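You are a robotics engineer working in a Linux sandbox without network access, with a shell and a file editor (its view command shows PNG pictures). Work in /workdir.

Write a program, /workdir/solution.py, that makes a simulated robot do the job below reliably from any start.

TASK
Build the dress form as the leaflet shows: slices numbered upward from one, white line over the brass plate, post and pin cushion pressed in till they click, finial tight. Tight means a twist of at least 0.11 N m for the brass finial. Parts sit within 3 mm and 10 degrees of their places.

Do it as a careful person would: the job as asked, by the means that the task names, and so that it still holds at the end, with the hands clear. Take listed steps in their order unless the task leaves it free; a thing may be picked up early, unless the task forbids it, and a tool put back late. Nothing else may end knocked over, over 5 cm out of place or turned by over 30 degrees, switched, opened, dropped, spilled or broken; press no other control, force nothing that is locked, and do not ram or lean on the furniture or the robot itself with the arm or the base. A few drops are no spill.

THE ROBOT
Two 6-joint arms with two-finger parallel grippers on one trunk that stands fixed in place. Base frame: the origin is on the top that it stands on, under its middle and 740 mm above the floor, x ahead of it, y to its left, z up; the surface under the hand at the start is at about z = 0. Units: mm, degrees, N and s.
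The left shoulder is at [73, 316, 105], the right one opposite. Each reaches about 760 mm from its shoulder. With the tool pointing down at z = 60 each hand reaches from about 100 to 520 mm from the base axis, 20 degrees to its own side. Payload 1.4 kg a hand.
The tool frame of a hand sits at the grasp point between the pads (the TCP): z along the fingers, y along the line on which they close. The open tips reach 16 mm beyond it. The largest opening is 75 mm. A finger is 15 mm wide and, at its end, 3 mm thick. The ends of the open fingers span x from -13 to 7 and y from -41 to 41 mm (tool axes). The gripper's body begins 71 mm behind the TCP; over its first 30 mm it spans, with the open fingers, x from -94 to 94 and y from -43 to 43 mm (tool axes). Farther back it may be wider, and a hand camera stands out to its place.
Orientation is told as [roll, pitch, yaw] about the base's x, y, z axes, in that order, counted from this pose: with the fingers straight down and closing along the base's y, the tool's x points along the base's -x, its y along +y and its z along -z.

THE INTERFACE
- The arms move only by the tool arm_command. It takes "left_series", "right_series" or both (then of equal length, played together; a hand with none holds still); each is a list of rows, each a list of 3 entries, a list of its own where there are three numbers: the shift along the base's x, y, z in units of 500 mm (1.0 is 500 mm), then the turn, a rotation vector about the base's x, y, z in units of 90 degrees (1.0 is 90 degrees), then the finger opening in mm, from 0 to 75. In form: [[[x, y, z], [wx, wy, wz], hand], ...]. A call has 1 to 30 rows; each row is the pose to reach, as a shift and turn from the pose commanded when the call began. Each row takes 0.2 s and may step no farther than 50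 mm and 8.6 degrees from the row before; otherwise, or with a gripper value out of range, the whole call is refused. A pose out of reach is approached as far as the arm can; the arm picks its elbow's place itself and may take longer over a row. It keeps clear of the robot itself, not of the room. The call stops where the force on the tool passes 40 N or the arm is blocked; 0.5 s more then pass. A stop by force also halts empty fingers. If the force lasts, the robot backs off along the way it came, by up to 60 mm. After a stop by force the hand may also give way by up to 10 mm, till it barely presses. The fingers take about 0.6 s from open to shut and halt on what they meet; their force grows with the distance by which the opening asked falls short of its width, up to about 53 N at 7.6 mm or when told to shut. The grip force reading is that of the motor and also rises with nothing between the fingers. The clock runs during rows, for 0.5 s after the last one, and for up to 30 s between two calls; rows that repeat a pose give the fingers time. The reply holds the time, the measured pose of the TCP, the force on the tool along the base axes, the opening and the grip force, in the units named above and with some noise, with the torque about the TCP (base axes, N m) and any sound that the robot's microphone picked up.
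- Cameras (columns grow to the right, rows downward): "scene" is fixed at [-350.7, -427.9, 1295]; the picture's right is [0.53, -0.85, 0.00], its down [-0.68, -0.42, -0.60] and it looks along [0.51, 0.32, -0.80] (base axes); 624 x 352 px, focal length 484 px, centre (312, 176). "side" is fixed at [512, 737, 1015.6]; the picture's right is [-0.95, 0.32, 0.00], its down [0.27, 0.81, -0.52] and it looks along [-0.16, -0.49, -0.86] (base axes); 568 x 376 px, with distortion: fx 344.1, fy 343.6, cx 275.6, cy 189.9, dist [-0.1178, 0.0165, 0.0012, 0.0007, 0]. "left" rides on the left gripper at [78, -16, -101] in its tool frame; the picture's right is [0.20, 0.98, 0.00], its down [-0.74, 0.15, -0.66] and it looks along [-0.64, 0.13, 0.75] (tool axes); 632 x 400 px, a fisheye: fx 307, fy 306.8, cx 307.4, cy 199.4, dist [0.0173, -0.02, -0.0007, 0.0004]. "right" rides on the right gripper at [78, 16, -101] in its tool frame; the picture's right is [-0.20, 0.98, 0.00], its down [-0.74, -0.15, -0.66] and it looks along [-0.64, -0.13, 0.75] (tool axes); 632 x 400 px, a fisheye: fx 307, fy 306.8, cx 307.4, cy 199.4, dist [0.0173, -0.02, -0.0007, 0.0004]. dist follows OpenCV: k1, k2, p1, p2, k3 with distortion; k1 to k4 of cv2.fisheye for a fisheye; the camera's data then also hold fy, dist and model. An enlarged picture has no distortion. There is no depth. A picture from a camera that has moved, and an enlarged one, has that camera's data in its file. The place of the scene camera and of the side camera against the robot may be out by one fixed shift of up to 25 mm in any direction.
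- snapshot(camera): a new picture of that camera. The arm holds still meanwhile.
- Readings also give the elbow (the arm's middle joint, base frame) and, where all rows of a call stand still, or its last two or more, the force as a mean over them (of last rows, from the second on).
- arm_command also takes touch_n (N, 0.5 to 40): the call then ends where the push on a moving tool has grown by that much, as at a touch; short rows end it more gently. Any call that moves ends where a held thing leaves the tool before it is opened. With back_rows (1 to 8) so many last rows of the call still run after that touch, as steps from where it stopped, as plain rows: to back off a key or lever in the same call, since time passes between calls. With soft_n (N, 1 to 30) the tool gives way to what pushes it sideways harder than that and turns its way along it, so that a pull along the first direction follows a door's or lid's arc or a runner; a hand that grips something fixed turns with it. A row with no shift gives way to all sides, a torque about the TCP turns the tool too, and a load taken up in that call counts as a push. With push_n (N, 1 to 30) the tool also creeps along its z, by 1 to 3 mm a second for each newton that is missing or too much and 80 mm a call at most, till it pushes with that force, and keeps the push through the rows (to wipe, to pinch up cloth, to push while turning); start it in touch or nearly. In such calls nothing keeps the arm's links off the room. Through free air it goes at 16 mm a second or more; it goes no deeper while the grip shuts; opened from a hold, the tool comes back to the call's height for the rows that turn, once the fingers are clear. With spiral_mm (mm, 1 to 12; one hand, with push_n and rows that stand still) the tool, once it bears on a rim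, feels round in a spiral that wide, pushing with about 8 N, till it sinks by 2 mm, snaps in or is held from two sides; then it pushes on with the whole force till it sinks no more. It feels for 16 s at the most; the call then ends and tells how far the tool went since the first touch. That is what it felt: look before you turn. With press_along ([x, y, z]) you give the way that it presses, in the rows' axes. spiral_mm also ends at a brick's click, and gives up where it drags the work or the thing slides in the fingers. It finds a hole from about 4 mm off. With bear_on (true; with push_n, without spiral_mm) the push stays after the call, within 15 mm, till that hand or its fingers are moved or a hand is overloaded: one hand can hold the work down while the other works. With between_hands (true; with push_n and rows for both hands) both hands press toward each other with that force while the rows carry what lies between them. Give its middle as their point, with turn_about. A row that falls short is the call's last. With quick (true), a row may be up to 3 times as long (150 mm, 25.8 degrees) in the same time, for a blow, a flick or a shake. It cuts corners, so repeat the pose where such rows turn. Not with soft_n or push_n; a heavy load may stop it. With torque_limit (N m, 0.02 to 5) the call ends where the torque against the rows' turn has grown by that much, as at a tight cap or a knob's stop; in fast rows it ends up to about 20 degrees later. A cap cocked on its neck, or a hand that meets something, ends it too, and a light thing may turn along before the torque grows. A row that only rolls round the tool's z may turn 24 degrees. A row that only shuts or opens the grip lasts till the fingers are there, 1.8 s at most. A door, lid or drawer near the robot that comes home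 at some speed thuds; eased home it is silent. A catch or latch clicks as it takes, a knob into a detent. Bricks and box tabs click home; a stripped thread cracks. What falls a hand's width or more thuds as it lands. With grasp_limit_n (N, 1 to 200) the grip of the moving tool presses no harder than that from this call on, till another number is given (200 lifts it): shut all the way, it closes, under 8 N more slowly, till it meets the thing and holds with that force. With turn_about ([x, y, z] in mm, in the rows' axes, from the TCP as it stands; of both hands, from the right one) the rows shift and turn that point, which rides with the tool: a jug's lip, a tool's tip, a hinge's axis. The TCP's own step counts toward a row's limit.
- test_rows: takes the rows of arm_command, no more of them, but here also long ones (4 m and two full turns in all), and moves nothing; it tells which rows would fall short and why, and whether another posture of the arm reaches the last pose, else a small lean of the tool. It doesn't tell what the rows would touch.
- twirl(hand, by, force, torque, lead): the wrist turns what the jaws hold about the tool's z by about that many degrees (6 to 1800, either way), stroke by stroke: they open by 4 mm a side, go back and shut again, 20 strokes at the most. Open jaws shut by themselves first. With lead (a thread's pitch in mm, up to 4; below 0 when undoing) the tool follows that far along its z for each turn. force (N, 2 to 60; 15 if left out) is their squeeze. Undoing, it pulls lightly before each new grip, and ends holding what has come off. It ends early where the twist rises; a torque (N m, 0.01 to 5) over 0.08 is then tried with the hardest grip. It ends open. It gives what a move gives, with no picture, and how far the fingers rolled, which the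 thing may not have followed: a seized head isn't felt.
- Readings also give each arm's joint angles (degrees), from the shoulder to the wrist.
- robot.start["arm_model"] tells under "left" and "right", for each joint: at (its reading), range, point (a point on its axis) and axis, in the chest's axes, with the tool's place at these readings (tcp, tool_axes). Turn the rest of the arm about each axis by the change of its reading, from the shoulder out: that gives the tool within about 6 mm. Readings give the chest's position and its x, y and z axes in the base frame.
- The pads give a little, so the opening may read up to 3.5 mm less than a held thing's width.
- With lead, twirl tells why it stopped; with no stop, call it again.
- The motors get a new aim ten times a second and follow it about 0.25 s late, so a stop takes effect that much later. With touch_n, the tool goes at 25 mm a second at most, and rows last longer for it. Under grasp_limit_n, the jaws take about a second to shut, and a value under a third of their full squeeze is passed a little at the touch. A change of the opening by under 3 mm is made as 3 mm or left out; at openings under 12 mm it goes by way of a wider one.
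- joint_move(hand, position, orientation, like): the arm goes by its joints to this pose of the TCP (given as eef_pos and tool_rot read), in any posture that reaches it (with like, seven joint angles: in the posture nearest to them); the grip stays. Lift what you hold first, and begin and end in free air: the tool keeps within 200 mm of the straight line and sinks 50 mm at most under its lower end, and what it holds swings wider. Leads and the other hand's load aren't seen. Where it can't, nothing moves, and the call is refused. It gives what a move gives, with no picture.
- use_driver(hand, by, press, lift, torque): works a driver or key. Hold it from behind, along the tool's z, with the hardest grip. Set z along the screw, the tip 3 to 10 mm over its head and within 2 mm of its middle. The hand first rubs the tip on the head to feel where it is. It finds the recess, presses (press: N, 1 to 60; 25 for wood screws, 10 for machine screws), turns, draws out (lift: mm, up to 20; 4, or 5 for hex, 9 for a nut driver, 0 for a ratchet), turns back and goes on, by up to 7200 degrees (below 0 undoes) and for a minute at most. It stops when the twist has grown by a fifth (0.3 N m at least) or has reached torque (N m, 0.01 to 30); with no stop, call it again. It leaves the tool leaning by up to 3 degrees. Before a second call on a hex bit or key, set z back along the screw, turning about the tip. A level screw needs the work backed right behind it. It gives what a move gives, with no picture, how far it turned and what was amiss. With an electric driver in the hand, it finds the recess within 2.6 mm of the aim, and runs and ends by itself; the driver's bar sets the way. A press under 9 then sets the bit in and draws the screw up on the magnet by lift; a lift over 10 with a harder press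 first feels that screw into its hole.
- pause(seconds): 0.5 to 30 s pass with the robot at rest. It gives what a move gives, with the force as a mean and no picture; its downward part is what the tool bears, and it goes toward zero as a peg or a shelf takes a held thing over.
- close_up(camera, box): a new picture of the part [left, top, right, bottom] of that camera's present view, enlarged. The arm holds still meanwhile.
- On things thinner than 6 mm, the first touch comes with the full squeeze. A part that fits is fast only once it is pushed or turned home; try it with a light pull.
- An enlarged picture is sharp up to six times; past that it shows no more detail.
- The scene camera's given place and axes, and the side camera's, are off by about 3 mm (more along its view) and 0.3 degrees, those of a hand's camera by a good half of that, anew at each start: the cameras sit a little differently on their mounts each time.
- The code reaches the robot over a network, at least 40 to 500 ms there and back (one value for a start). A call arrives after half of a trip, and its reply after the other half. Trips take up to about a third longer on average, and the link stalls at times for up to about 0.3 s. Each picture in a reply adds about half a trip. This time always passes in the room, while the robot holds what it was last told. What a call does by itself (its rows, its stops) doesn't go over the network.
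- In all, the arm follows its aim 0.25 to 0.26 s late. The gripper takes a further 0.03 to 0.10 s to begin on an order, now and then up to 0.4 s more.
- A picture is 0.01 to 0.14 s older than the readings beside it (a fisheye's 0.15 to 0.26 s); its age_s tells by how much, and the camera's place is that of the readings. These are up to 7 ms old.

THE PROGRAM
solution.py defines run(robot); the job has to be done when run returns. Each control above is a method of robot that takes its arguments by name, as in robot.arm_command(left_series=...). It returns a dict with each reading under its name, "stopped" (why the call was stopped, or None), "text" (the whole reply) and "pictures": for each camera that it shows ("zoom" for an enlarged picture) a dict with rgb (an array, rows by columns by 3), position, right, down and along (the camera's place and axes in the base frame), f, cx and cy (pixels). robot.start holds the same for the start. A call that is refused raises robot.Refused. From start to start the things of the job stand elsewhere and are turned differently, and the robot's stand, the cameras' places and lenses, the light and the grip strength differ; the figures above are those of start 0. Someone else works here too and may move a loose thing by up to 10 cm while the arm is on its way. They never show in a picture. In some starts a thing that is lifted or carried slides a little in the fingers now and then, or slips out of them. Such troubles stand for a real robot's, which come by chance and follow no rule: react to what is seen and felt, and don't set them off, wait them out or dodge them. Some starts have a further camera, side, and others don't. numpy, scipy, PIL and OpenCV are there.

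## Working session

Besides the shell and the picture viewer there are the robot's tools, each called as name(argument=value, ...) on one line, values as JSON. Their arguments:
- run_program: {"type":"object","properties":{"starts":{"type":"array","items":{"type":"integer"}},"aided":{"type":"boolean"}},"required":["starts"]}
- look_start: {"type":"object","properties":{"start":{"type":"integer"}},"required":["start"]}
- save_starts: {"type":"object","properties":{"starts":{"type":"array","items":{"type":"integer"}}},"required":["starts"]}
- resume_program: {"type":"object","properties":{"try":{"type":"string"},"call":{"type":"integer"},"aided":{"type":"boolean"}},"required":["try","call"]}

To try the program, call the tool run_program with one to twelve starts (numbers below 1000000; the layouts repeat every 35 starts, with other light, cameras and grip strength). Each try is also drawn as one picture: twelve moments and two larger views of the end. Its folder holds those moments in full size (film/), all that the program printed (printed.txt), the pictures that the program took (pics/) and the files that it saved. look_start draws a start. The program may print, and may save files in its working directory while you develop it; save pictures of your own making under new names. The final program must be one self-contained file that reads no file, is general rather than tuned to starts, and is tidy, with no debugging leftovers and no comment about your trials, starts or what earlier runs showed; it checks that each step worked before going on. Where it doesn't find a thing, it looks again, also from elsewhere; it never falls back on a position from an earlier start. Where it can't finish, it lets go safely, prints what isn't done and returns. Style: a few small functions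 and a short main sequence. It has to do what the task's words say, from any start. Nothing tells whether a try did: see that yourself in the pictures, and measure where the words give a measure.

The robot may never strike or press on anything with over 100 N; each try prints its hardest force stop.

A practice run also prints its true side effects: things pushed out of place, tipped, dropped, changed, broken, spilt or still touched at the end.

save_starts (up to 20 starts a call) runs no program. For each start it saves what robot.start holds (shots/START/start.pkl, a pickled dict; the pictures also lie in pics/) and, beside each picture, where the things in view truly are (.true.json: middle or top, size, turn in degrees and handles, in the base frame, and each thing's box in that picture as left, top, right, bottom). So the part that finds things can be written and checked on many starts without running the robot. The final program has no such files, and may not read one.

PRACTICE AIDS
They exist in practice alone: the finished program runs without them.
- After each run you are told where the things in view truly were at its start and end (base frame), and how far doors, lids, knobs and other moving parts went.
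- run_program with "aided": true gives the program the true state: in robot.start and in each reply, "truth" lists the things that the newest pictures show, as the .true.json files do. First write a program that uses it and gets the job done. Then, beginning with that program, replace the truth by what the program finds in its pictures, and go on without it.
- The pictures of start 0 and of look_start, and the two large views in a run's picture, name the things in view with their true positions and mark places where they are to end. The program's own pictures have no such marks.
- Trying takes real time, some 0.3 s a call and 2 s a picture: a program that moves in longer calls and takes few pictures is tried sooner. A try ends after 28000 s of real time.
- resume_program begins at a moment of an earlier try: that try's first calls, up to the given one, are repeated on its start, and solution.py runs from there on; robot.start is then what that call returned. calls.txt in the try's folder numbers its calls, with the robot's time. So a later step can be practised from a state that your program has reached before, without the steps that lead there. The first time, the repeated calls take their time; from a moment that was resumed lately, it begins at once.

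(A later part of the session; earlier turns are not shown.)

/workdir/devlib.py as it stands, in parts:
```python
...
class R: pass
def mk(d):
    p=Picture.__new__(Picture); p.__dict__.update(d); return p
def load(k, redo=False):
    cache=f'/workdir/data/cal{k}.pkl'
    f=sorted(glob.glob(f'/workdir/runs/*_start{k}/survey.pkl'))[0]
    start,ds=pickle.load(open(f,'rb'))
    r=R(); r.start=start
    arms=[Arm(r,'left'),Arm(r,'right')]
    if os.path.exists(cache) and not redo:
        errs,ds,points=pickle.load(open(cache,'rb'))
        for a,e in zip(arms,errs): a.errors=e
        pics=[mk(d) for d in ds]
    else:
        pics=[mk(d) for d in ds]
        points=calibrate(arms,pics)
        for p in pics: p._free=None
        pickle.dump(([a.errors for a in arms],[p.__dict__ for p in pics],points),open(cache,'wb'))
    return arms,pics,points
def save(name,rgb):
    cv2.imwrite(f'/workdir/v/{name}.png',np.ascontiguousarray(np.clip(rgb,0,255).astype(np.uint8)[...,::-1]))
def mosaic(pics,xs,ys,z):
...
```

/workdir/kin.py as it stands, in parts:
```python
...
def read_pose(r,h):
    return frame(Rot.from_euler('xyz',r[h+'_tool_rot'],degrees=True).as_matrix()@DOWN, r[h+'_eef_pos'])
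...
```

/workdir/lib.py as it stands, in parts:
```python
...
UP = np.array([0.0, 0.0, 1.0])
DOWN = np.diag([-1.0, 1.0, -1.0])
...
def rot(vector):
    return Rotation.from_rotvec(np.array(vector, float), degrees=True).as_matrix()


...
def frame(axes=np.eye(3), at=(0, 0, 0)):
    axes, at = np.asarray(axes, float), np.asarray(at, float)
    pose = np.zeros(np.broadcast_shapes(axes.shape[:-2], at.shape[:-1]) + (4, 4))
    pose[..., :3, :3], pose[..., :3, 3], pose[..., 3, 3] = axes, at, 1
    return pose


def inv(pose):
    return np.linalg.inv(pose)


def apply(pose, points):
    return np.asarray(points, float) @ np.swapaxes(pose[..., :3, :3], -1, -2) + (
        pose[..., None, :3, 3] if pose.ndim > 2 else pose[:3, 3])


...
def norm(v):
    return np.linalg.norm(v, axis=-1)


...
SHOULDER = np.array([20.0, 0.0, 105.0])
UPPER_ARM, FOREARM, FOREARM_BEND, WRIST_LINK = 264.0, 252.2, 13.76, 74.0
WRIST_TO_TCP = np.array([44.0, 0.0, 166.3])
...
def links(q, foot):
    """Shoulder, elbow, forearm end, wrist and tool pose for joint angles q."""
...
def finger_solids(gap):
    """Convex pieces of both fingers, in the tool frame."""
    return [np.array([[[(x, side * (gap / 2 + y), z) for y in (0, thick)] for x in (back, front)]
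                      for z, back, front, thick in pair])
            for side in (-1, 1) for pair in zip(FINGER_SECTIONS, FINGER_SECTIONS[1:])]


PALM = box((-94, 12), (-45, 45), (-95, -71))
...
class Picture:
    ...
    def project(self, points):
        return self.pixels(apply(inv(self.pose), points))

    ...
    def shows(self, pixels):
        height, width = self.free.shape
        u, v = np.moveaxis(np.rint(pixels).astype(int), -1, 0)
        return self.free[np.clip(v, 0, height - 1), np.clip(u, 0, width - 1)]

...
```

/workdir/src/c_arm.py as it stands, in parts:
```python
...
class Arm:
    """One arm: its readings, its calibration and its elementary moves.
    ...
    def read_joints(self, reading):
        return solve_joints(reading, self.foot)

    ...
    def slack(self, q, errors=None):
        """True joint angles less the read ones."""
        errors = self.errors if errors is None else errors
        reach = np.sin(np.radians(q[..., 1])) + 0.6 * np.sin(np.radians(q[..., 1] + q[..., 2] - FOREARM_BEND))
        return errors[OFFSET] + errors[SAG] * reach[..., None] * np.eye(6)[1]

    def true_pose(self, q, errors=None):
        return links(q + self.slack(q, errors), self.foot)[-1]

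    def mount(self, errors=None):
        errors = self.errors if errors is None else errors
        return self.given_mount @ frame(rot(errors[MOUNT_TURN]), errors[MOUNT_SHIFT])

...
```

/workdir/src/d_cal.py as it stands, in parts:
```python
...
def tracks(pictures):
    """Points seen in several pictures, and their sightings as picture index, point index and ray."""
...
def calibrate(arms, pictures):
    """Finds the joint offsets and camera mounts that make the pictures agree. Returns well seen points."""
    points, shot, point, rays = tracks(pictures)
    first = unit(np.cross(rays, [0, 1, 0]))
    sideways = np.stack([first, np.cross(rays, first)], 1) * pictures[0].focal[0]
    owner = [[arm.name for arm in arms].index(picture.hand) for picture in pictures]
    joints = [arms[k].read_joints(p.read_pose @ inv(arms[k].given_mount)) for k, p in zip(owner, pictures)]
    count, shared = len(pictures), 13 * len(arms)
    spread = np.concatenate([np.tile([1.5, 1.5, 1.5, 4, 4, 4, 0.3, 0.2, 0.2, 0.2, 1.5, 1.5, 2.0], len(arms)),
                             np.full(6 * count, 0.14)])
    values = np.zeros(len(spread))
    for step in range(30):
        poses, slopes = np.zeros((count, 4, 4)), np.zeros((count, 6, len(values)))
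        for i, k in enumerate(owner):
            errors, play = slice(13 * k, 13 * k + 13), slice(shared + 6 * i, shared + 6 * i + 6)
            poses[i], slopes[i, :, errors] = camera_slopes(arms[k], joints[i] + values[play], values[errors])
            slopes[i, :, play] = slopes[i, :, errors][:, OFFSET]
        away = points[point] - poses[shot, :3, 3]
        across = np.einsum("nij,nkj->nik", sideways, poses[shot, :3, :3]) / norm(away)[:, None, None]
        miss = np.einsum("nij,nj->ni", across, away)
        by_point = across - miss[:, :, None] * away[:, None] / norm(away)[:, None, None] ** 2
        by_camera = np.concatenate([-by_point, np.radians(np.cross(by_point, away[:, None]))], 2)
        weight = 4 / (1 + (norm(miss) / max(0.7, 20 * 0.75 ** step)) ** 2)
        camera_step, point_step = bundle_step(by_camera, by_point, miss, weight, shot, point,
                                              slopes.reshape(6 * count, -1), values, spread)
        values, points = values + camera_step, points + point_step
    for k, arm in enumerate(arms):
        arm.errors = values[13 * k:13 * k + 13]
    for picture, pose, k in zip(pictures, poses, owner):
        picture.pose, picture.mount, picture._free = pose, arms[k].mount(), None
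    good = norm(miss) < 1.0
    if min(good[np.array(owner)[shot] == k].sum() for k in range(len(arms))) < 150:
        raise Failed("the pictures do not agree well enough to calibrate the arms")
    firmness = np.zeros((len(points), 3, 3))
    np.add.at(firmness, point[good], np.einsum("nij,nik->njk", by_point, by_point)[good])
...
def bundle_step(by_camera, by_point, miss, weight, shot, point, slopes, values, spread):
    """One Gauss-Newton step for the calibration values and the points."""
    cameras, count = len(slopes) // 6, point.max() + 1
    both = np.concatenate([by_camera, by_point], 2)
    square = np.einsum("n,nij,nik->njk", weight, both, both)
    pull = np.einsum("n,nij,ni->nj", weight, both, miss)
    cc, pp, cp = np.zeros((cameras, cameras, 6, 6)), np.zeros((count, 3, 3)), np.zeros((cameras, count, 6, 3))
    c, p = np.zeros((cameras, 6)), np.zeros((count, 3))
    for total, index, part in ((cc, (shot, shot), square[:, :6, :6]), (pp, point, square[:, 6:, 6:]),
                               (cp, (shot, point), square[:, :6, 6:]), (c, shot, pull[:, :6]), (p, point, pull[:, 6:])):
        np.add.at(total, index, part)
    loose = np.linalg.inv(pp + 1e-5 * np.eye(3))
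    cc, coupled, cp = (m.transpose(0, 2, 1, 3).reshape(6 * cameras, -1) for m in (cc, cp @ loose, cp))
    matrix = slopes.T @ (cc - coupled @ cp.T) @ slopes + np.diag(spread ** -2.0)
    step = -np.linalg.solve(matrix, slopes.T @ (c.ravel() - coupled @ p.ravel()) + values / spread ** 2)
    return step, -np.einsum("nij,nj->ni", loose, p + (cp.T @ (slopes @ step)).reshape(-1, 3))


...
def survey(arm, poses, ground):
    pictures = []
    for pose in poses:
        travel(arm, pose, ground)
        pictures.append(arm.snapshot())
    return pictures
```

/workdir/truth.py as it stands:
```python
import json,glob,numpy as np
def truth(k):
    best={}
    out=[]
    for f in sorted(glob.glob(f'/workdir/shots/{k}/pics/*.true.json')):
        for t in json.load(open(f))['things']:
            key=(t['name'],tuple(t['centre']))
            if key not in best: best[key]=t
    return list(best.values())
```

```bash
cd /workdir && cat > t2.py <<'EOF'
from devlib import *
import sys,time,inspect
k=int(sys.argv[1])
f=sorted(glob.glob(f'/workdir/runs/*_start{k}/survey.pkl'))[0]
start,ds=pickle.load(open(f,'rb'))
r=R(); r.start=start
arms=[Arm(r,'left'),Arm(r,'right')]
pics=[mk(d) for d in ds]
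c=f'data/tr{k}.pkl'
if not os.path.exists(c): pickle.dump(tracks(pics),open(c,'wb'))
TR=pickle.load(open(c,'rb'))
lib.tracks=lambda p:TR
src=inspect.getsource(lib.calibrate).replace("values, points = values + camera_step, points + point_step",
"values, points = values + camera_step, points + point_step\n        if step%3==0: print(step,np.round(np.median(norm(miss)),2),np.round(values[:13],1),np.round(values[13:26],1))")
src=src.replace("    for k, arm in enumerate(arms):","    np.set_printoptions(suppress=True,linewidth=200)\n    for i in range(count): print(i,np.round(values[shared+6*i:shared+6*i+6],2),(shot==i).sum(),np.round(np.median(norm(miss)[shot==i]),2))\n    for k, arm in enumerate(arms):")
exec(src,lib.__dict__)
np.set_printoptions(suppress=True,linewidth=200)
lib.calibrate(arms,pics)
EOF
python3 t2.py 0 2>/dev/null; python3 -c "
import pickle
s=pickle.load(open('/workdir/shots/0/start.pkl','rb'))
for n in ('left','right'): print({k:v for k,v in s['pictures'][n].items() if k!='rgb'})"
```

```text
0 10.29 [-1.4 -1.1  2.3 -4.8 -1.   2.6  0.4  0.   0.1  0.1  0.2 11.1 -8.2] [-1.5  0.8 -0.5  2.8 -0.7 -0.5 -0.9 -0.1 -0.2 -0.1 -1.6  0.8  1.6]
3 0.49 [-2.  -0.5  0.4 -3.4 -0.7  3.4  0.2 -0.1  0.2  0.1  0.3  7.  -5.2] [-1.8  1.  -1.7  3.9 -1.2 -0.8 -0.5 -0.1 -0.1 -0.  -1.   1.6  0.3]
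6 0.33 [-2.2 -0.3  0.1 -3.2 -0.7  3.5  0.2 -0.1  0.2  0.1  0.5  2.7 -1.2] [-1.9  0.6 -0.7  3.1 -1.5 -0.9 -0.1  0.  -0.1  0.  -0.9  1.4  0.5]
9 0.28 [-2.2 -0.1 -0.1 -3.1 -0.7  3.6  0.1 -0.1  0.2  0.1  0.6  0.7  0.6] [-2.   0.5 -0.3  2.8 -1.6 -0.9  0.   0.1 -0.   0.  -0.9  1.1  0.9]
12 0.26 [-2.2 -0.1 -0.  -3.2 -0.6  3.6  0.1 -0.1  0.1  0.1  0.6  0.4  0.8] [-2.   0.4 -0.1  2.6 -1.7 -0.9  0.1  0.1 -0.   0.  -0.9  1.1  1. ]
15 0.25 [-2.2 -0.1 -0.1 -3.2 -0.6  3.6  0.1 -0.1  0.1  0.1  0.6  0.4  0.8] [-2.   0.4 -0.1  2.6 -1.7 -0.9  0.1  0.1 -0.   0.  -0.9  1.1  1. ]
18 0.24 [-2.2 -0.1 -0.1 -3.1 -0.6  3.6  0.1 -0.1  0.1  0.1  0.6  0.3  0.8] [-2.   0.4 -0.1  2.6 -1.7 -0.9  0.1  0.1 -0.   0.  -0.9  1.1  1. ]
21 0.24 [-2.2 -0.1 -0.1 -3.1 -0.6  3.6  0.1 -0.1  0.1  0.1  0.6  0.3  0.9] [-2.   0.4 -0.1  2.6 -1.7 -0.9  0.1  0.1 -0.   0.  -0.9  1.1  1. ]
24 0.24 [-2.2 -0.1 -0.1 -3.1 -0.6  3.6  0.1 -0.1  0.1  0.1  0.6  0.3  0.9] [-2.   0.4 -0.1  2.6 -1.7 -0.9  0.1  0.1 -0.   0.  -0.9  1.1  1. ]
27 0.24 [-2.2 -0.1 -0.1 -3.1 -0.6  3.6  0.1 -0.1  0.1  0.1  0.6  0.3  0.9] [-2.   0.4 -0.1  2.6 -1.7 -0.9  0.1  0.1 -0.   0.  -0.9  1.1  1. ]
0 [ 0.05 -0.04  0.08  0.02 -0.02  0.12] 126 0.21
1 [-0.06 -0.03  0.1  -0.02  0.14 -0.05] 168 0.3
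2 [0.14 0.05 0.09 0.02 0.02 0.06] 394 0.24
3 [ 0.02  0.03 -0.11 -0.03  0.01 -0.01] 192 0.29
4 [ 0.13 -0.04 -0.02  0.   -0.2   0.11] 211 0.23
5 [-0.08  0.02  0.02  0.05  0.05 -0.08] 306 0.27
6 [-0.03  0.01  0.01  0.01 -0.13  0.01] 511 0.23
7 [-0.03 -0.02  0.02 -0.01  0.14 -0.05] 411 0.2
8 [ 0.13 -0.05  0.08 -0.03 -0.1   0.07] 301 0.19
9 [-0.05  0.1   0.06 -0.01  0.04 -0.04] 427 0.24
10 [ 0.05  0.02 -0.03 -0.03 -0.1   0.11] 194 0.16
11 [-0.11  0.05  0.01 -0.05 -0.01 -0.04] 327 0.26
12 [-0.01  0.04 -0.17 -0.04  0.06 -0.07] 233 0.27
13 [-0.17  0.08 -0.05  0.01 -0.04  0.04] 254 0.21
14 [ 0.02 -0.13 -0.07  0.04  0.08 -0.1 ] 115 0.25
15 [-0.17 -0.08 -0.04  0.    0.01 -0.1 ] 18 0.33
16 [ 0.13 -0.01  0.02  0.02  0.03  0.  ] 22 0.2
17 [ 0.02  0.    0.01  0.02  0.03 -0.  ] 13 0.36
18 [0. 0. 0. 0. 0. 0.] 0 nan
19 [-0.04  0.04  0.07  0.12 -0.07 -0.11] 277 0.24
20 [ 0.05 -0.    0.08  0.12 -0.08  0.07] 253 0.25
21 [-0.1   0.11  0.11  0.04 -0.04  0.08] 285 0.28
22 [ 0.02  0.03 -0.03  0.01 -0.1   0.02] 95 0.22
23 [-0.09 -0.01  0.01 -0.01 -0.08 -0.04] 259 0.26
24 [ 0.11 -0.06  0.07  0.03 -0.08  0.02] 183 0.24
25 [ 0.16  0.02 -0.03  0.04  0.07  0.01] 362 0.26
26 [ 0.04 -0.07 -0.12  0.01 -0.04  0.04] 92 0.31
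27 [-0.15 -0.01 -0.01 -0.05  0.14 -0.01] 47 0.26
28 [ 0.06 -0.07 -0.03 -0.01  0.04  0.03] 248 0.36
29 [-0.09 -0.01  0.05 -0.08  0.1  -0.1 ] 97 0.13
30 [ 0.04 -0.01 -0.07 -0.01  0.08 -0.03] 153 0.19
31 [-0.05  0.03 -0.09 -0.22  0.08  0.01] 192 0.3
{'position': array([120.6, 507.1, 219.5]), 'right': array([-0.2065,  0.9784,  0.0154]), 'down': array([0.7403, 0.146 , 0.6563]), 'along': array([ 0.6398,  0.1469, -0.7544]), 'f': 307.0, 'cx': 307.4, 'cy': 199.4, 'fy': 306.8, 'dist': array([ 0.0173, -0.02  , -0.0007,  0.0004]), 'model': 'fisheye', 'age_s': 0.188}
{'position': array([ 321.7, -280.8,  224.4]), 'right': array([2.031e-01, 9.791e-01, 9.000e-04]), 'down': array([ 0.7554, -0.1572,  0.6361]), 'along': array([ 0.623 , -0.1285, -0.7716]), 'f': 307.0, 'cx': 307.4, 'cy': 199.4, 'fy': 306.8, 'dist': array([ 0.0173, -0.02  , -0.0007,  0.0004]), 'model': 'fisheye', 'age_s': 0.172}
```

```bash
cd /workdir && cat > t1.py <<'EOF'
from devlib import *
import sys
k=int(sys.argv[1])
arms,pics,points=load(k)
T=truth(k); ym=np.mean([t['centre'][1] for t in T])
xs=np.arange(640,-20,-1.); ys=np.arange(ym+600,ym-600,-1.)
ims=[]
for h in ('left','right'):
  img=mosaic([p for p in pics if p.hand==h],xs,ys,20).astype(np.uint8)
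  for t in T:
    x,y,z=t['centre']; c=(int((ys[0]-y)),int((xs[0]-x)))
    cv2.drawMarker(img,c,(255,0,255),cv2.MARKER_CROSS,8)
  for x,y in ((60,300),(60,-300),(0,0)): cv2.drawMarker(img,(int((ys[0]-y)),int((xs[0]-x))),(255,255,0),cv2.MARKER_CROSS,12)
  ims.append(img)
save('a',np.vstack(ims))
EOF
python3 t1.py 0
```

```text
(no output)
```

View /workdir/v/a.png

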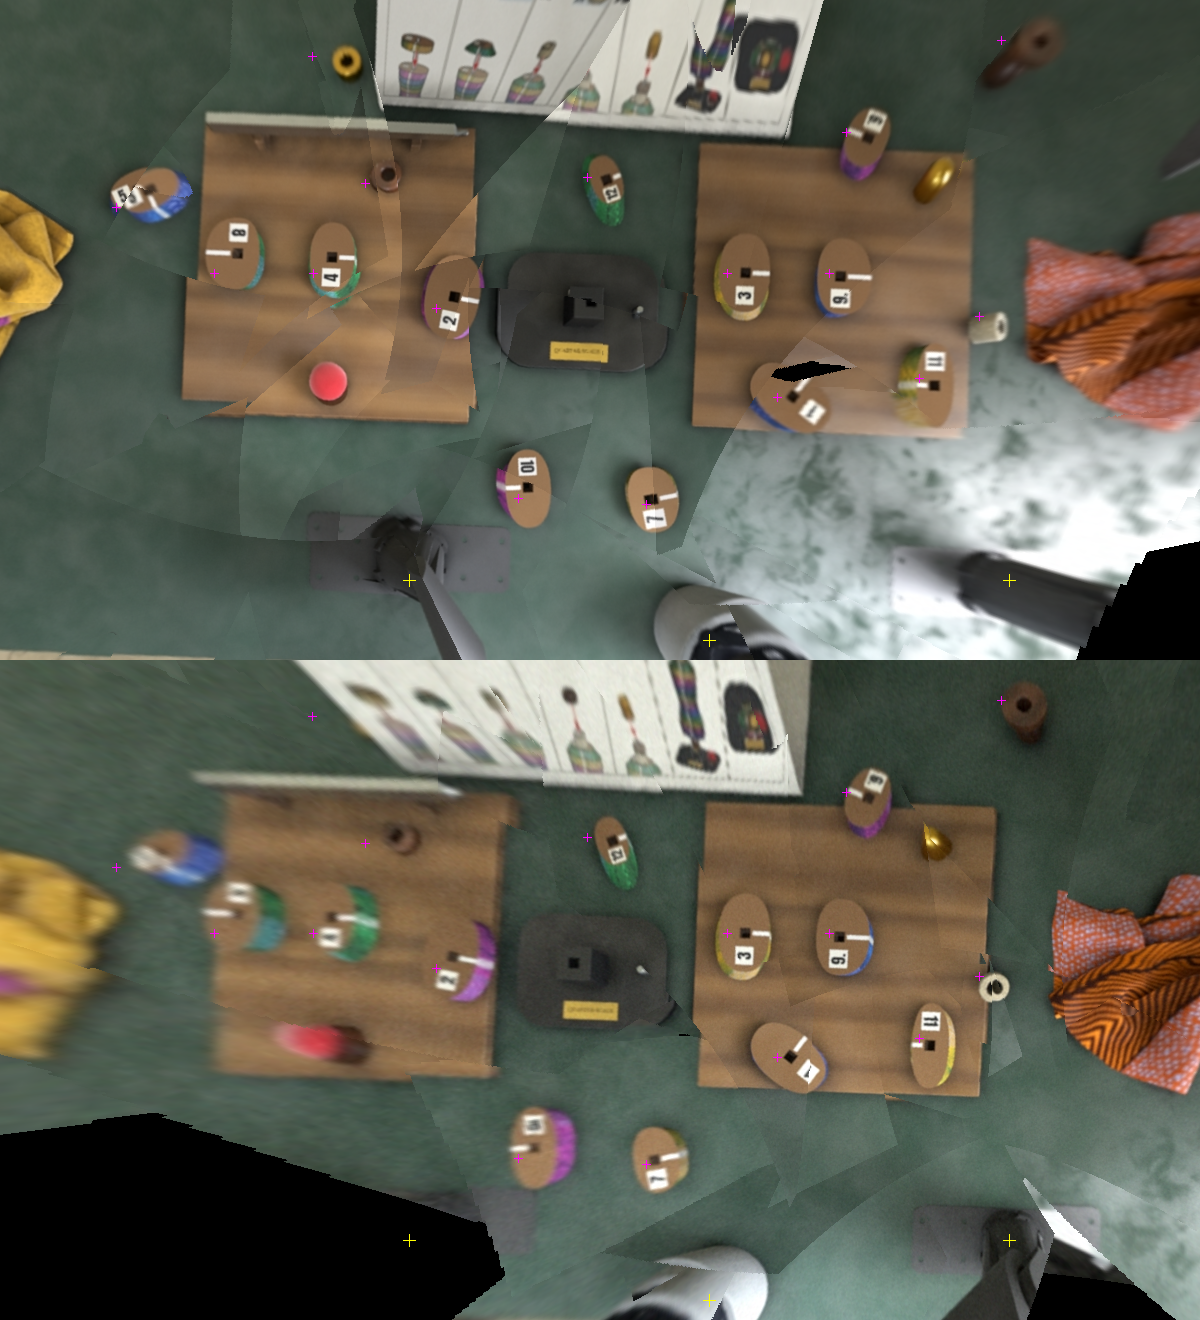

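```bash
cd /workdir && cat > t2.py <<'EOF'
from devlib import *
import sys,time,inspect
k=int(sys.argv[1])
f=sorted(glob.glob(f'/workdir/runs/*_start{k}/survey.pkl'))[0]
start,ds=pickle.load(open(f,'rb'))
r=R(); r.start=start
arms=[Arm(r,'left'),Arm(r,'right')]
pics=[mk(d) for d in ds]
c=f'data/tr{k}.pkl'
if not os.path.exists(c): pickle.dump(tracks(pics),open(c,'wb'))
TR=pickle.load(open(c,'rb'))
lib.tracks=lambda p:TR
src=inspect.getsource(lib.bundle_step).replace("    return step,","    global COV; COV=np.linalg.inv(matrix)\n    return step,")
exec(src,lib.__dict__)
np.set_printoptions(suppress=True,linewidth=200,precision=2)
lib.calibrate(arms,pics)
print(arms[0].errors,arms[1].errors)
print(np.sqrt(np.diag(lib.COV))[:26])
for a in arms: print(a.given_mount)
for p in pics[::4]:
    a=arms[p.hand=='right']
    print(p.joints, a.read_joints(p.read_pose@inv(a.given_mount))-p.joints)
EOF
python3 t2.py 0 2>/dev/null; python3 t1.py 7
```

```text
[-2.22 -0.11 -0.07 -3.14 -0.65  3.6   0.14 -0.1   0.14  0.08  0.58  0.32  0.89] [-2.01  0.43 -0.12  2.62 -1.68 -0.85  0.08  0.1  -0.02  0.03 -0.87  1.07  1.02]
[0.08 0.14 0.33 0.3  0.08 0.2  0.14 0.05 0.13 0.15 0.45 0.65 0.69 0.09 0.16 0.35 0.3  0.09 0.21 0.15 0.06 0.14 0.15 0.46 0.67 0.68]
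[[   0.2    -0.74   -0.64   77.24]
 [   0.98    0.15    0.13  -17.73]
 [  -0.     -0.66    0.76 -100.82]
 [   0.      0.      0.      1.  ]]
[[  -0.2    -0.74   -0.64   77.7 ]
 [   0.98   -0.15   -0.13   16.13]
 [  -0.     -0.66    0.76 -101.45]
 [   0.      0.      0.      1.  ]]
[-63.16  -4.16 101.07  77.32   0.61 -51.63] [ 0.13  0.04 -0.1   0.11 -0.2  -0.14]
[-48.79 -18.61 112.15  80.91   1.69 -71.18] [ 0.16  0.22 -0.23  0.13 -0.19 -0.23]
[-12.9    5.97  93.57  73.86   0.35 -87.02] [ 0.01  0.18 -0.22  0.23 -0.08 -0.03]
[  0.38 -22.18 113.48  81.3   -0.06  -0.47] [ 0.04 -0.08  0.03  0.05  0.02 -0.05]
[50.44 28.78 52.73 78.6  -0.18  0.34] [ 0.05 -0.08  0.08 -0.12  0.01 -0.13]
[ 42.51  10.71  87.57  74.26   0.81 -81.54] [ 0.08  0.08 -0.09  0.07 -0.06 -0.06]
[25.17 17.91 77.01 75.38 -0.16  0.82] [ 0.05 -0.05  0.06 -0.1  -0.01 -0.05]
[ -8.38 -10.48  82.6   70.4   21.93  26.18] [-0.   -0.11  0.15 -0.17 -0.02 -0.1 ]
```

View /workdir/v/a.png

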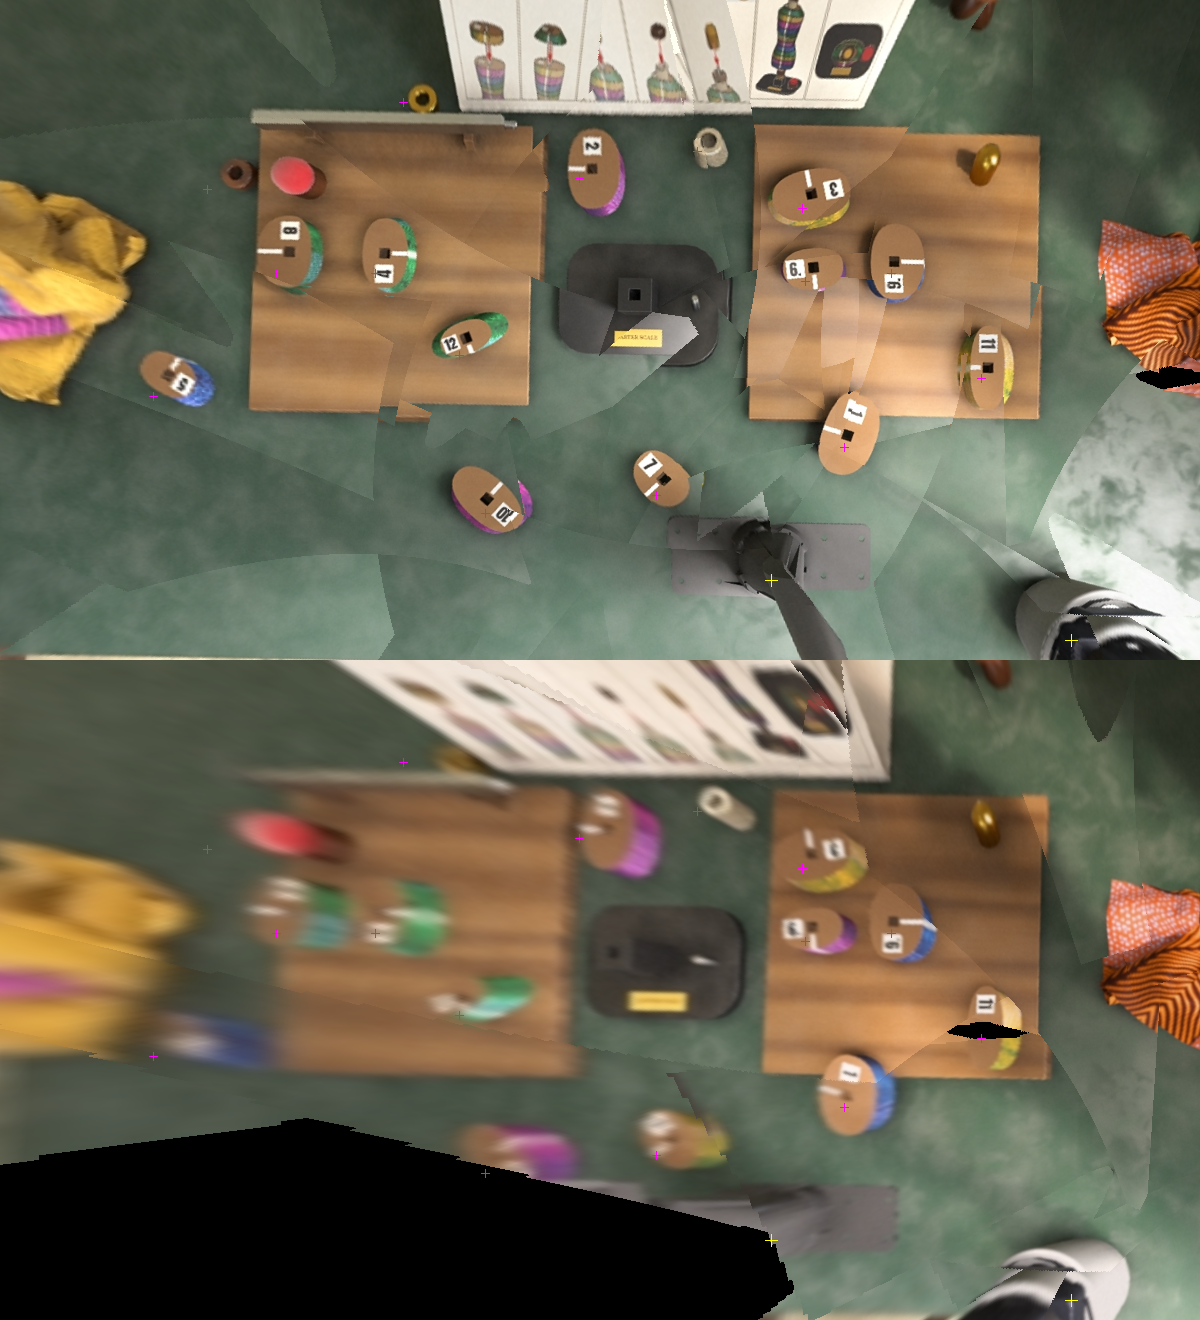

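```bash
cd /workdir && cat fitm.py | head -70; python3 - <<'EOF'
import pickle
s=pickle.load(open('/workdir/shots/0/start.pkl','rb'))
print(s['arm_model'])
EOF
```

```text
import pickle, sys, numpy as np
from scipy.optimize import least_squares
from kin import *
np.set_printoptions(precision=2,suppress=True,linewidth=170)
obs,_,C0=pickle.load(open(sys.argv[1]+'/tracks.pkl','rb'))
C,X,cnt,err=pickle.load(open(sys.argv[1]+'/ba.pkl','rb'))
start,log=pickle.load(open(sys.argv[1]+'/log.pkl','rb'))
K=Kin(start,'left')
Q=np.array([K.ik(read_pose(r,'left'),read_q(r,'left')) for r,s,T in log])
M=[np.linalg.inv(K.fk(q))@c for q,c in zip(Q,C0)]; print('mount',np.mean(M,0)[:3].round(4).tolist(),np.std(M,0)[:3,3]); M=frame(Rot.from_matrix(np.mean(M,0)[:3,:3]).as_matrix(),np.mean(M,0)[:3,3])
T0=K.T0
com=[(1,(K.pt[1]+K.pt[2])/2,1.3),(2,(K.pt[2]+K.pt[3])/2,.95),(3,(T0@[-44,0,-190,1])[:3]*.5+K.pt[4]*.5,.46),(4,(T0@[-44,0,-160,1])[:3],.35),(5,(T0@[-42,0,-90,1])[:3],.7)]
def tau(q):
    L=K.links(q); t=np.zeros(6)
    for k,p,m in com:
        P=L[k][:3,:3]@p+L[k][:3,3]
        for i in range(k+1):
            a=L[i][:3,:3]@K.ax[i]; o=L[i][:3,:3]@K.pt[i]+L[i][:3,3]; t[i]+=a@np.cross(P-o,[0,0,-9.81*m])/1000
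    return t
TAU=np.array([tau(q) for q in Q]); DIR=np.sign(np.diff(Q,axis=0,prepend=Q[:1]))
use=[i for i in range(len(Q)) if cnt[i]>100]
def model(x,i,flags):
    dq=x[13:19].copy()
    if 'g' in flags: dq+=x[19:25]*TAU[i]
    if 'd' in flags: dq+=x[25:31]*DIR[i]
    if 's' in flags: dq+=x[31:37]*np.tanh(TAU[i]/.05)
    if 'k' in flags: dq+=x[37:43]*(Q[i]-Q.mean(0))/100
    return K.fk(Q[i]+dq)@M@frame(rot(x[7:10]),x[10:13])
def res(x,flags,raw=False):
    out=[]
    for i in use:
        P=model(x,i,flags); G=rot(x[:3]); out.append(np.r_[(G@C[i][:3,3])*(1+x[6]/100)+x[3:6]-P[:3,3],rotvec(G@C[i][:3,:3]@P[:3,:3].T)])
    out=np.array(out)
    if raw: return out
    return np.r_[(out/[1,1,1,.2,.2,.2]).ravel(),x[7:10]/.3,x[10:13]/2,x[13:]/5]
for flags in ['','g','gd','gs','gds','gdsk']:
    s=least_squares(res,np.zeros(43),args=(flags,),loss='soft_l1'); x=s.x; R=res(x,flags,True)
    print(flags,'rms',np.sqrt((R**2).mean(0)),'max',np.abs(R).max(0)); print('  glob',x[:7],'mount',x[7:13],'\n  off',x[13:19],'g',x[19:25],'\n  d',x[25:31],'s',x[31:37],'k',x[37:43])
print(TAU.min(0),TAU.max(0))
{'left': {'at': [-50.93, 3.46, 0.0, 102.5, 73.5, 90.62, -50.69], 'range': [[-148.0, 173.0], [-88.0, 118.0], [0.0, 0.0], [2.0, 175.0], [-88.0, 88.0], [2.0, 178.0], [-118.0, 118.0]], 'point': [[60.0, 300.0, -40.9], [72.6, 315.5, 0.0], [72.6, 315.5, 0.0], [82.7, 327.9, 263.6], [241.5, 523.5, 253.9], [266.8, 554.8, 180.3], [241.9, 524.6, 144.6]], 'axis': [[0.0, 0.0, -1.0], [-0.7763, 0.6303, 0.0], [0.0, 0.0, 0.0], [-0.7763, 0.6303, 0.0], [-0.7763, 0.6303, 0.0], [0.6303, 0.7763, 0.0094], [0.0024, -0.0141, 0.9999]], 'slides': [False, False, False, False, False, False, False], 'tcp': [197.5, 526.3, 13.7], 'tool_axes': [[-1.0, -0.0041, 0.0024], [-0.0041, 0.9999, 0.0141], [-0.0024, 0.0141, -0.9999]]},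 'right': {'at': [0.37, 25.88, 0.0, 73.88, 81.66, 89.69, 0.36], 'range': [[-148.0, 173.0], [-88.0, 118.0], [0.0, 0.0], [2.0, 175.0], [-88.0, 88.0], [2.0, 178.0], [-118.0, 118.0]], 'point': [[60.0, -300.0, -40.9], [80.0, -299.8, 0.0], [80.0, -299.8, 0.0], [195.2, -299.1, 237.6], [446.8, -297.5, 255.2], [484.5, -297.2, 180.2], [444.1, -297.3, 145.9]], 'axis': [[0.0, 0.0, 1.0], [-0.0065, 1.0, 0.0], [0.0, 0.0, 0.0], [-0.0065, 1.0, 0.0], [-0.0065, 1.0, 0.0], [-0.9997, -0.0065, 0.0248], [-0.0248, 0.0053, -0.9997]], 'slides': [False, False, False, False, False, False, False], 'tcp': [396.9, -296.6, 16.0], 'tool_axes': [[-0.9997, -0.0002, 0.0248], [0.0, 1.0, 0.0053], [-0.0248, 0.0053, -0.9997]]}}
```

```bash
cd /workdir && cat > t1.py <<'EOF'
from devlib import *
import sys
k=int(sys.argv[1])
arms,pics,points=load(k)
rows=[]
for fy in (300,-300):
  xs=np.arange(160,-40,-1.); ys=np.arange(fy+150,fy-150,-1.)
  ims=[]
  for i,p in enumerate(pics):
    if p.shows(p.project(np.array([[60,fy+60,5],[60,fy-60,5]]))).any():
      img=mosaic([p],xs,ys,4).astype(np.uint8)
      cv2.drawMarker(img,(150,100),(255,255,0),cv2.MARKER_CROSS,12)
      cv2.putText(img,f'{i} {p.hand} {np.round(p.eye)}',(2,12),0,.4,(255,255,0))
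      ims.append(img)
  rows+=ims
while len(rows)%4: rows.append(0*rows[0])
save('a',np.vstack([np.hstack(rows[i:i+4]) for i in range(0,len(rows),4)]))
EOF
python3 t1.py 0
```

```text
(no output)
```

View /workdir/v/a.png

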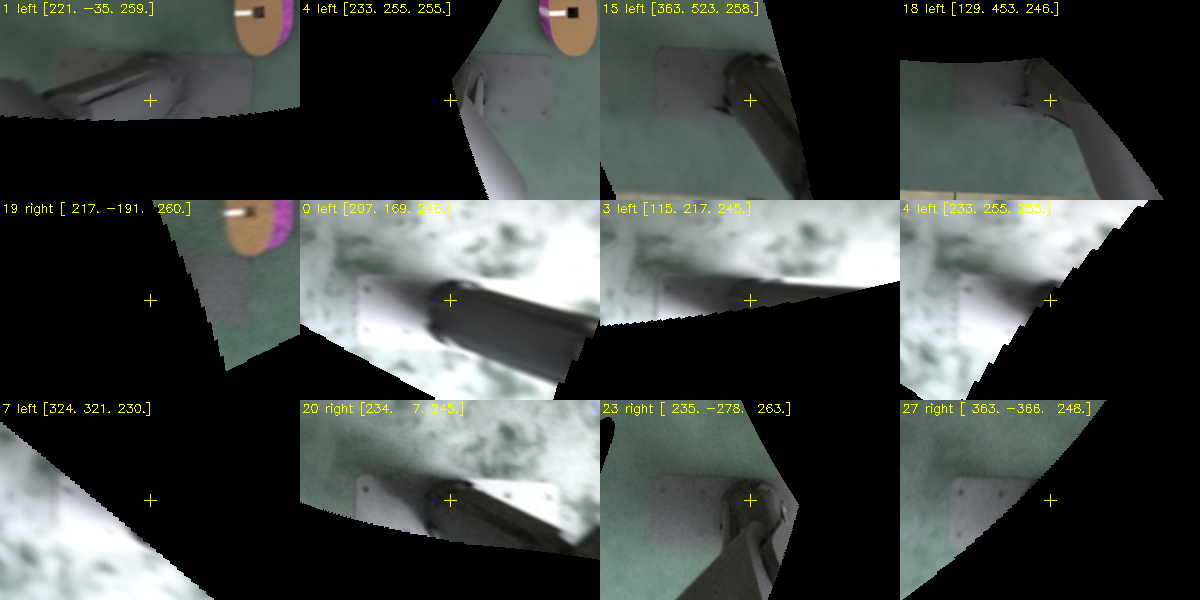

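```bash
cd /workdir && cat > t1.py <<'EOF'
from devlib import *
import sys
k=int(sys.argv[1])
arms,pics,points=load(k)
L,Rr=arms
ims=[]
lastL=[p for p in pics if p.hand=='left'][-1]
for p in pics:
    o,q=(Rr,Rr.joints) if p.hand=='left' else (L,lastL.joints)
    T=o.true_pose(q)
    c=p.project(T[:3,3])
    if p.shows(c) and 60<c[0]<570:
        S=3
        im=cv2.resize(p.rgb,None,fx=S,fy=S,interpolation=cv2.INTER_CUBIC)
        im=np.clip(im*1.6,0,255).astype(np.uint8)
        pts=np.concatenate([s.reshape(-1,3) for s in finger_solids(75)]+[PALM.reshape(-1,3),o.mount()[None,:3,3]])
        for u,v in p.project(apply(T,pts)): cv2.circle(im,(int((u+.5)*S),int((v+.5)*S)),2,(255,0,0),-1)
        for J in links(q+o.slack(q),o.foot)[:4]:
            u,v=p.project(J[:3,3]); cv2.circle(im,(int((u+.5)*S),int((v+.5)*S)),4,(255,255,0),-1)
        im=cv2.copyMakeBorder(im,300,300,300,300,0)
        u,v=(c*S).astype(int)+300
        ims.append(im[v-200:v+300,u-250:u+250])
print(len(ims))
ims=ims[:8]
while len(ims)%4: ims.append(0*ims[0])
save('a',np.vstack([np.hstack(ims[i:i+4]) for i in range(0,len(ims),4)]))
EOF
python3 t1.py 0
```

```text
2
```

View /workdir/v/a.png

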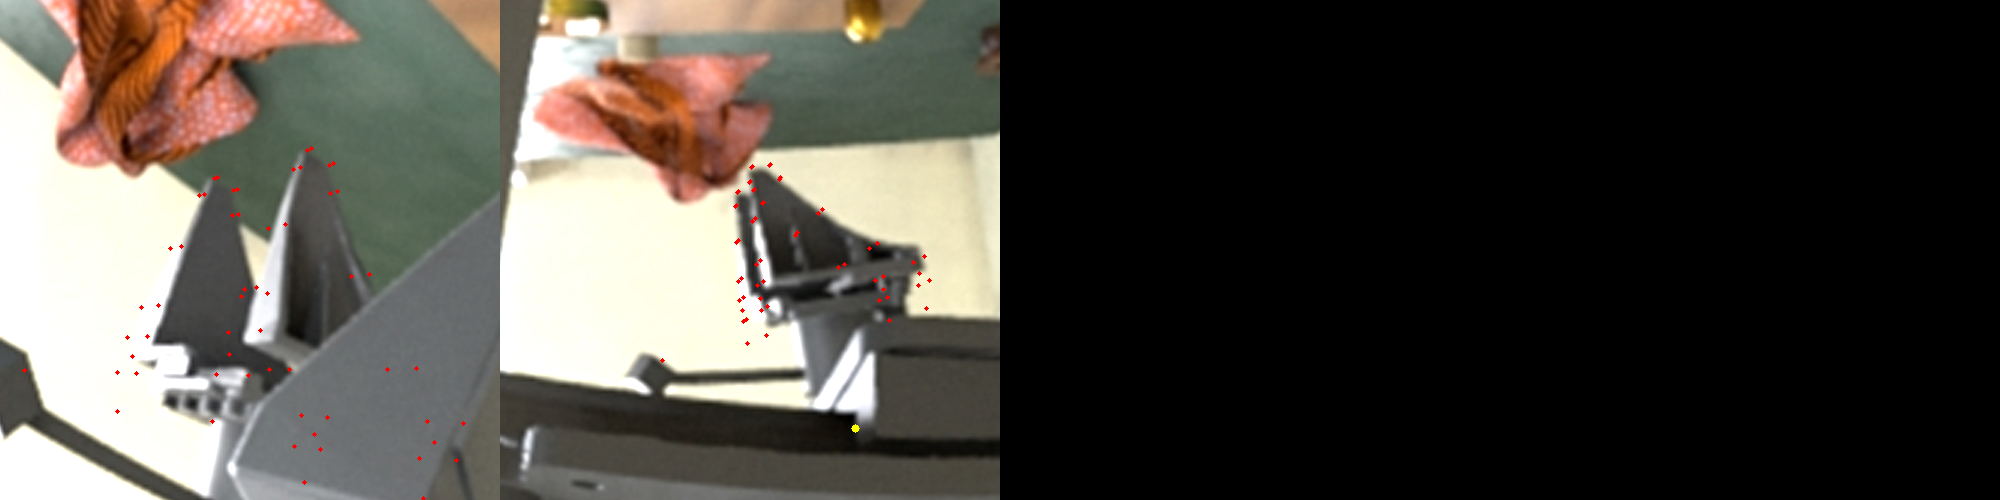

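```bash
cd /workdir && cat > t3.py <<'EOF'
from devlib import *
import sys,time,inspect
np.set_printoptions(suppress=True,linewidth=220,precision=2)
k=int(sys.argv[1])
f=sorted(glob.glob(f'/workdir/runs/*_start{k}/survey.pkl'))[0]
start,ds=pickle.load(open(f,'rb'))
r=R(); r.start=start
c=f'data/tr{k}.pkl'
if not os.path.exists(c): pickle.dump(tracks([mk(d) for d in ds]),open(c,'wb'))
TR=pickle.load(open(c,'rb'))
lib.tracks=lambda p:TR
N=13+5+3+6
def true_pose(self,q,errors=None):
    e=self.errors if errors is None else errors
    q=q+self.slack(q,e)+e[21:27]*(q-[0,0,90,75,0,0])/100
    def pitched(a): return frame(rot(a*np.array([0,1,0])))
    T=frame(rot([e[16],e[17],0]),self.foot+e[13:16])@frame(rot(q[0]*UP))@frame(at=SHOULDER)@pitched(q[1])
    T=T@frame(at=UP*(UPPER_ARM+e[18]))@pitched(q[2]-FOREARM_BEND)@frame(at=UP*(FOREARM+e[19]))@pitched(q[3]+FOREARM_BEND-180)
    T=T@frame(at=-UP*(WRIST_LINK+e[20]))@frame(rot(q[4]*np.array([1,0,0])))
    return T@frame(rot(q[5]*UP)@DOWN)@frame(at=WRIST_TO_TCP)
Arm.true_pose=true_pose
exec(inspect.getsource(lib.camera_slopes).replace('13',str(N)),lib.__dict__)
src0=inspect.getsource(lib.calibrate).replace('13',str(N)).replace('range(30)','range(18)').replace('0.75 ** step','0.6 ** step')
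exec(inspect.getsource(lib.bundle_step).replace("    return step,","    global COV,COST; COV=np.linalg.inv(matrix); COST=(4*.49*np.log1p((norm(miss)/.7)**2).sum(),((values/spread)**2).sum())\n    return step,"),lib.__dict__)
e=1e-3
for name,extra in (('none',[e]*14),('foot',[8]*3+[e]*11),('foot+tilt',[8]*3+[.7]*2+[e]*9),('all',[8]*3+[.7]*2+[2]*3+[e]*6),('gain',[e]*8+[2]*6)):
    exec(src0.replace('1.5, 1.5, 2.0]','1.5, 1.5, 2.0]+'+str(extra)),lib.__dict__)
    arms=[Arm(r,'left'),Arm(r,'right')]
    for a in arms: a.errors=np.zeros(N)
    pics=[mk(d) for d in ds]
    lib.calibrate(arms,pics)
    print(name,np.array(lib.COST))
    for a in arms: print('  ',a.errors[:13],a.errors[13:])
    s=np.sqrt(np.diag(lib.COV))[:N]; print('  sd',s[:13],s[13:])
EOF
python3 t3.py 0 2>&1 & python3 t3.py 7 > /tmp/o7 2>&1; wait; cat /tmp/o7
```

```text
none [10495.04    57.34]
   [-2.23 -0.09 -0.11 -3.11 -0.65  3.6   0.14 -0.1   0.14  0.08  0.59  0.29  0.92] [-0.  0. -0. -0.  0. -0. -0. -0. -0.  0. -0.  0. -0. -0.]
   [-2.02  0.43 -0.12  2.63 -1.68 -0.85  0.08  0.1  -0.02  0.03 -0.87  1.06  1.02] [ 0. -0.  0.  0. -0. -0. -0. -0. -0.  0. -0. -0. -0. -0.]
  sd [0.08 0.14 0.33 0.3  0.08 0.2  0.14 0.05 0.13 0.15 0.45 0.66 0.69] [0. 0. 0. 0. 0. 0. 0. 0. 0. 0. 0. 0. 0. 0.]
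foot [10486.13    51.62]
   [-1.2   0.02 -0.17 -3.16 -0.66  3.64  0.18 -0.1   0.16  0.09  0.57  0.08  0.88] [-5.64  1.09 -0.28  0.    0.   -0.   -0.   -0.   -0.    0.   -0.   -0.   -0.   -0.  ]
   [-0.88  0.52 -0.02  2.43 -1.66 -0.92  0.15  0.1  -0.04  0.01 -0.85  0.95  0.8 ] [ 5.64 -1.09  0.28 -0.   -0.   -0.    0.   -0.   -0.    0.   -0.   -0.   -0.   -0.  ]
  sd [0.61 0.14 0.38 0.34 0.08 0.2  0.14 0.05 0.13 0.15 0.45 0.67 0.69] [5.57 4.99 4.83 0.   0.   0.   0.   0.   0.   0.   0.   0.   0.   0.  ]
foot+tilt [10483.06    45.34]
   [-1.27 -0.05 -0.17 -3.2  -0.66  3.65  0.18 -0.09  0.15  0.09  0.57  0.13  0.79] [-6.12  1.58  0.19  0.09  0.21  0.   -0.   -0.   -0.    0.   -0.    0.   -0.   -0.  ]
   [-0.99  0.66 -0.06  2.52 -1.41 -0.9   0.16  0.11 -0.06 -0.   -0.85  0.72  0.96] [ 6.13 -1.58 -0.19 -0.1  -0.21  0.    0.   -0.   -0.    0.   -0.   -0.   -0.   -0.  ]
  sd [0.61 0.14 0.38 0.34 0.09 0.2  0.14 0.05 0.13 0.15 0.45 0.67 0.69] [5.58 5.   5.38 0.44 0.46 0.   0.   0.   0.   0.   0.   0.   0.   0.  ]
all [10476.5     45.02]
   [-1.25  0.02 -0.17 -3.26 -0.66  3.64  0.16 -0.08  0.16  0.1   0.57  0.15  0.76] [-6.04  1.76  0.27  0.09  0.2   0.19 -0.24 -0.09 -0.    0.   -0.   -0.   -0.   -0.  ]
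   [-0.97  0.56  0.15  2.39 -1.41 -0.91  0.18  0.11 -0.05  0.   -0.85  0.47  1.05] [ 6.04 -1.77 -0.27 -0.11 -0.2   0.05  0.72 -0.79 -0.    0.   -0.   -0.   -0.   -0.  ]
  sd [0.61 0.21 0.5  0.49 0.09 0.2  0.17 0.05 0.13 0.15 0.45 0.79 0.73] [5.6  5.08 5.4  0.44 0.46 1.13 1.11 1.7  0.   0.   0.   0.   0.   0.  ]
gain [10492.62    46.63]
   [-2.3  -0.02  0.   -3.13 -0.65  3.62  0.01 -0.15  0.14  0.08  0.54  0.35  1.34] [-0.    0.   -0.    0.    0.   -0.   -0.   -0.   -0.21 -0.07 -0.73  0.34 -1.05 -0.07]
   [-1.93  0.46  0.    2.57 -1.64 -0.9   0.03  0.08 -0.03  0.02 -0.82  1.08  1.27] [ 0.   -0.    0.   -0.   -0.   -0.    0.   -0.   -0.18 -0.1  -0.51 -0.51 -0.44 -0.02]
  sd [0.09 0.2  0.35 0.31 0.08 0.2  0.28 0.06 0.13 0.15 0.45 0.68 0.73] [0.   0.   0.   0.   0.   0.   0.   0.   0.14 0.57 0.34 1.07 0.49 0.1 ]
none [5065.56   61.1 ]
   [-0.47  0.37 -0.58 -2.82 -2.05 -1.24  0.12 -0.26  0.12  0.12 -0.12  1.06 -1.35] [-0.  0.  0.  0.  0. -0. -0. -0. -0.  0. -0.  0. -0. -0.]
   [-1.39  0.07 -0.39 -0.34  0.95 -0.68  0.22  0.01 -0.01  0.01 -0.33  1.42 -2.09] [ 0. -0. -0. -0. -0. -0. -0. -0. -0.  0. -0. -0. -0. -0.]
  sd [0.08 0.14 0.35 0.31 0.07 0.2  0.12 0.05 0.13 0.15 0.45 0.67 0.69] [0. 0. 0. 0. 0. 0. 0. 0. 0. 0. 0. 0. 0. 0.]
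foot [5074.21   55.88]
   [-0.05  0.42 -0.4  -3.07 -2.04 -1.21  0.16 -0.26  0.13  0.12 -0.1   0.8  -1.4 ] [-2.5   1.    0.82  0.    0.   -0.    0.   -0.    0.    0.   -0.    0.   -0.   -0.  ]
   [-0.86  0.23 -0.59 -0.28  0.99 -0.75  0.22  0.02 -0.04 -0.02 -0.24  1.38 -2.2 ] [ 2.48 -1.   -0.82 -0.   -0.    0.    0.   -0.   -0.    0.   -0.   -0.   -0.   -0.  ]
  sd [0.61 0.14 0.39 0.35 0.07 0.2  0.12 0.05 0.13 0.15 0.45 0.69 0.69] [5.49 4.95 4.9  0.   0.   0.   0.   0.   0.   0.   0.   0.   0.   0.  ]
foot+tilt [5068.79   51.86]
   [-0.05  0.42 -0.44 -3.05 -2.07 -1.21  0.17 -0.25  0.13  0.12 -0.08  0.77 -1.38] [-2.71  1.65  1.13  0.11  0.09 -0.    0.   -0.    0.    0.   -0.    0.   -0.   -0.  ]
   [-0.94  0.21 -0.52 -0.35  1.23 -0.76  0.21  0.02 -0.05 -0.02 -0.28  1.49 -2.38] [ 2.69 -1.65 -1.13 -0.2  -0.09  0.    0.   -0.   -0.    0.   -0.   -0.   -0.   -0.  ]
  sd [0.61 0.14 0.38 0.35 0.07 0.2  0.12 0.05 0.13 0.15 0.45 0.69 0.69] [5.5  4.96 5.34 0.44 0.47 0.   0.   0.   0.   0.   0.   0.   0.   0.  ]
all [5064.42   51.54]
   [-0.05  0.38 -0.35 -3.12 -2.07 -1.21  0.2  -0.25  0.13  0.12 -0.08  0.68 -1.35] [-2.65  1.88  1.39  0.11  0.08 -0.14  0.21 -0.34  0.    0.   -0.    0.   -0.   -0.  ]
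   [-0.92  0.16 -0.4  -0.43  1.22 -0.77  0.22  0.02 -0.04 -0.02 -0.3   1.32 -2.38] [ 2.63 -1.88 -1.39 -0.22 -0.08  0.32  0.58 -0.58 -0.    0.   -0.   -0.   -0.   -0.  ]
  sd [0.61 0.21 0.49 0.46 0.07 0.2  0.15 0.05 0.13 0.15 0.45 0.81 0.73] [5.52 5.03 5.36 0.44 0.47 1.11 1.12 1.67 0.   0.   0.   0.   0.   0.  ]
gain [5066.2    45.97]
   [-0.47  0.31 -0.27 -2.97 -2.04 -1.22  0.01 -0.3   0.12  0.11 -0.13  1.08 -1.1 ] [-0.    0.    0.    0.    0.   -0.   -0.   -0.   -0.02 -0.06 -0.7   0.46 -0.85 -0.08]
   [-1.2   0.22 -0.26 -0.45  0.98 -0.73  0.04 -0.02 -0.02 -0.   -0.26  1.36 -1.81] [ 0.   -0.   -0.   -0.   -0.   -0.    0.   -0.   -0.32  0.12 -0.56 -0.16 -0.75 -0.13]
  sd [0.09 0.21 0.37 0.32 0.07 0.2  0.28 0.05 0.13 0.15 0.45 0.7  0.73] [0.   0.   0.   0.   0.   0.   0.   0.   0.1  0.55 0.31 0.97 0.49 0.09]
```

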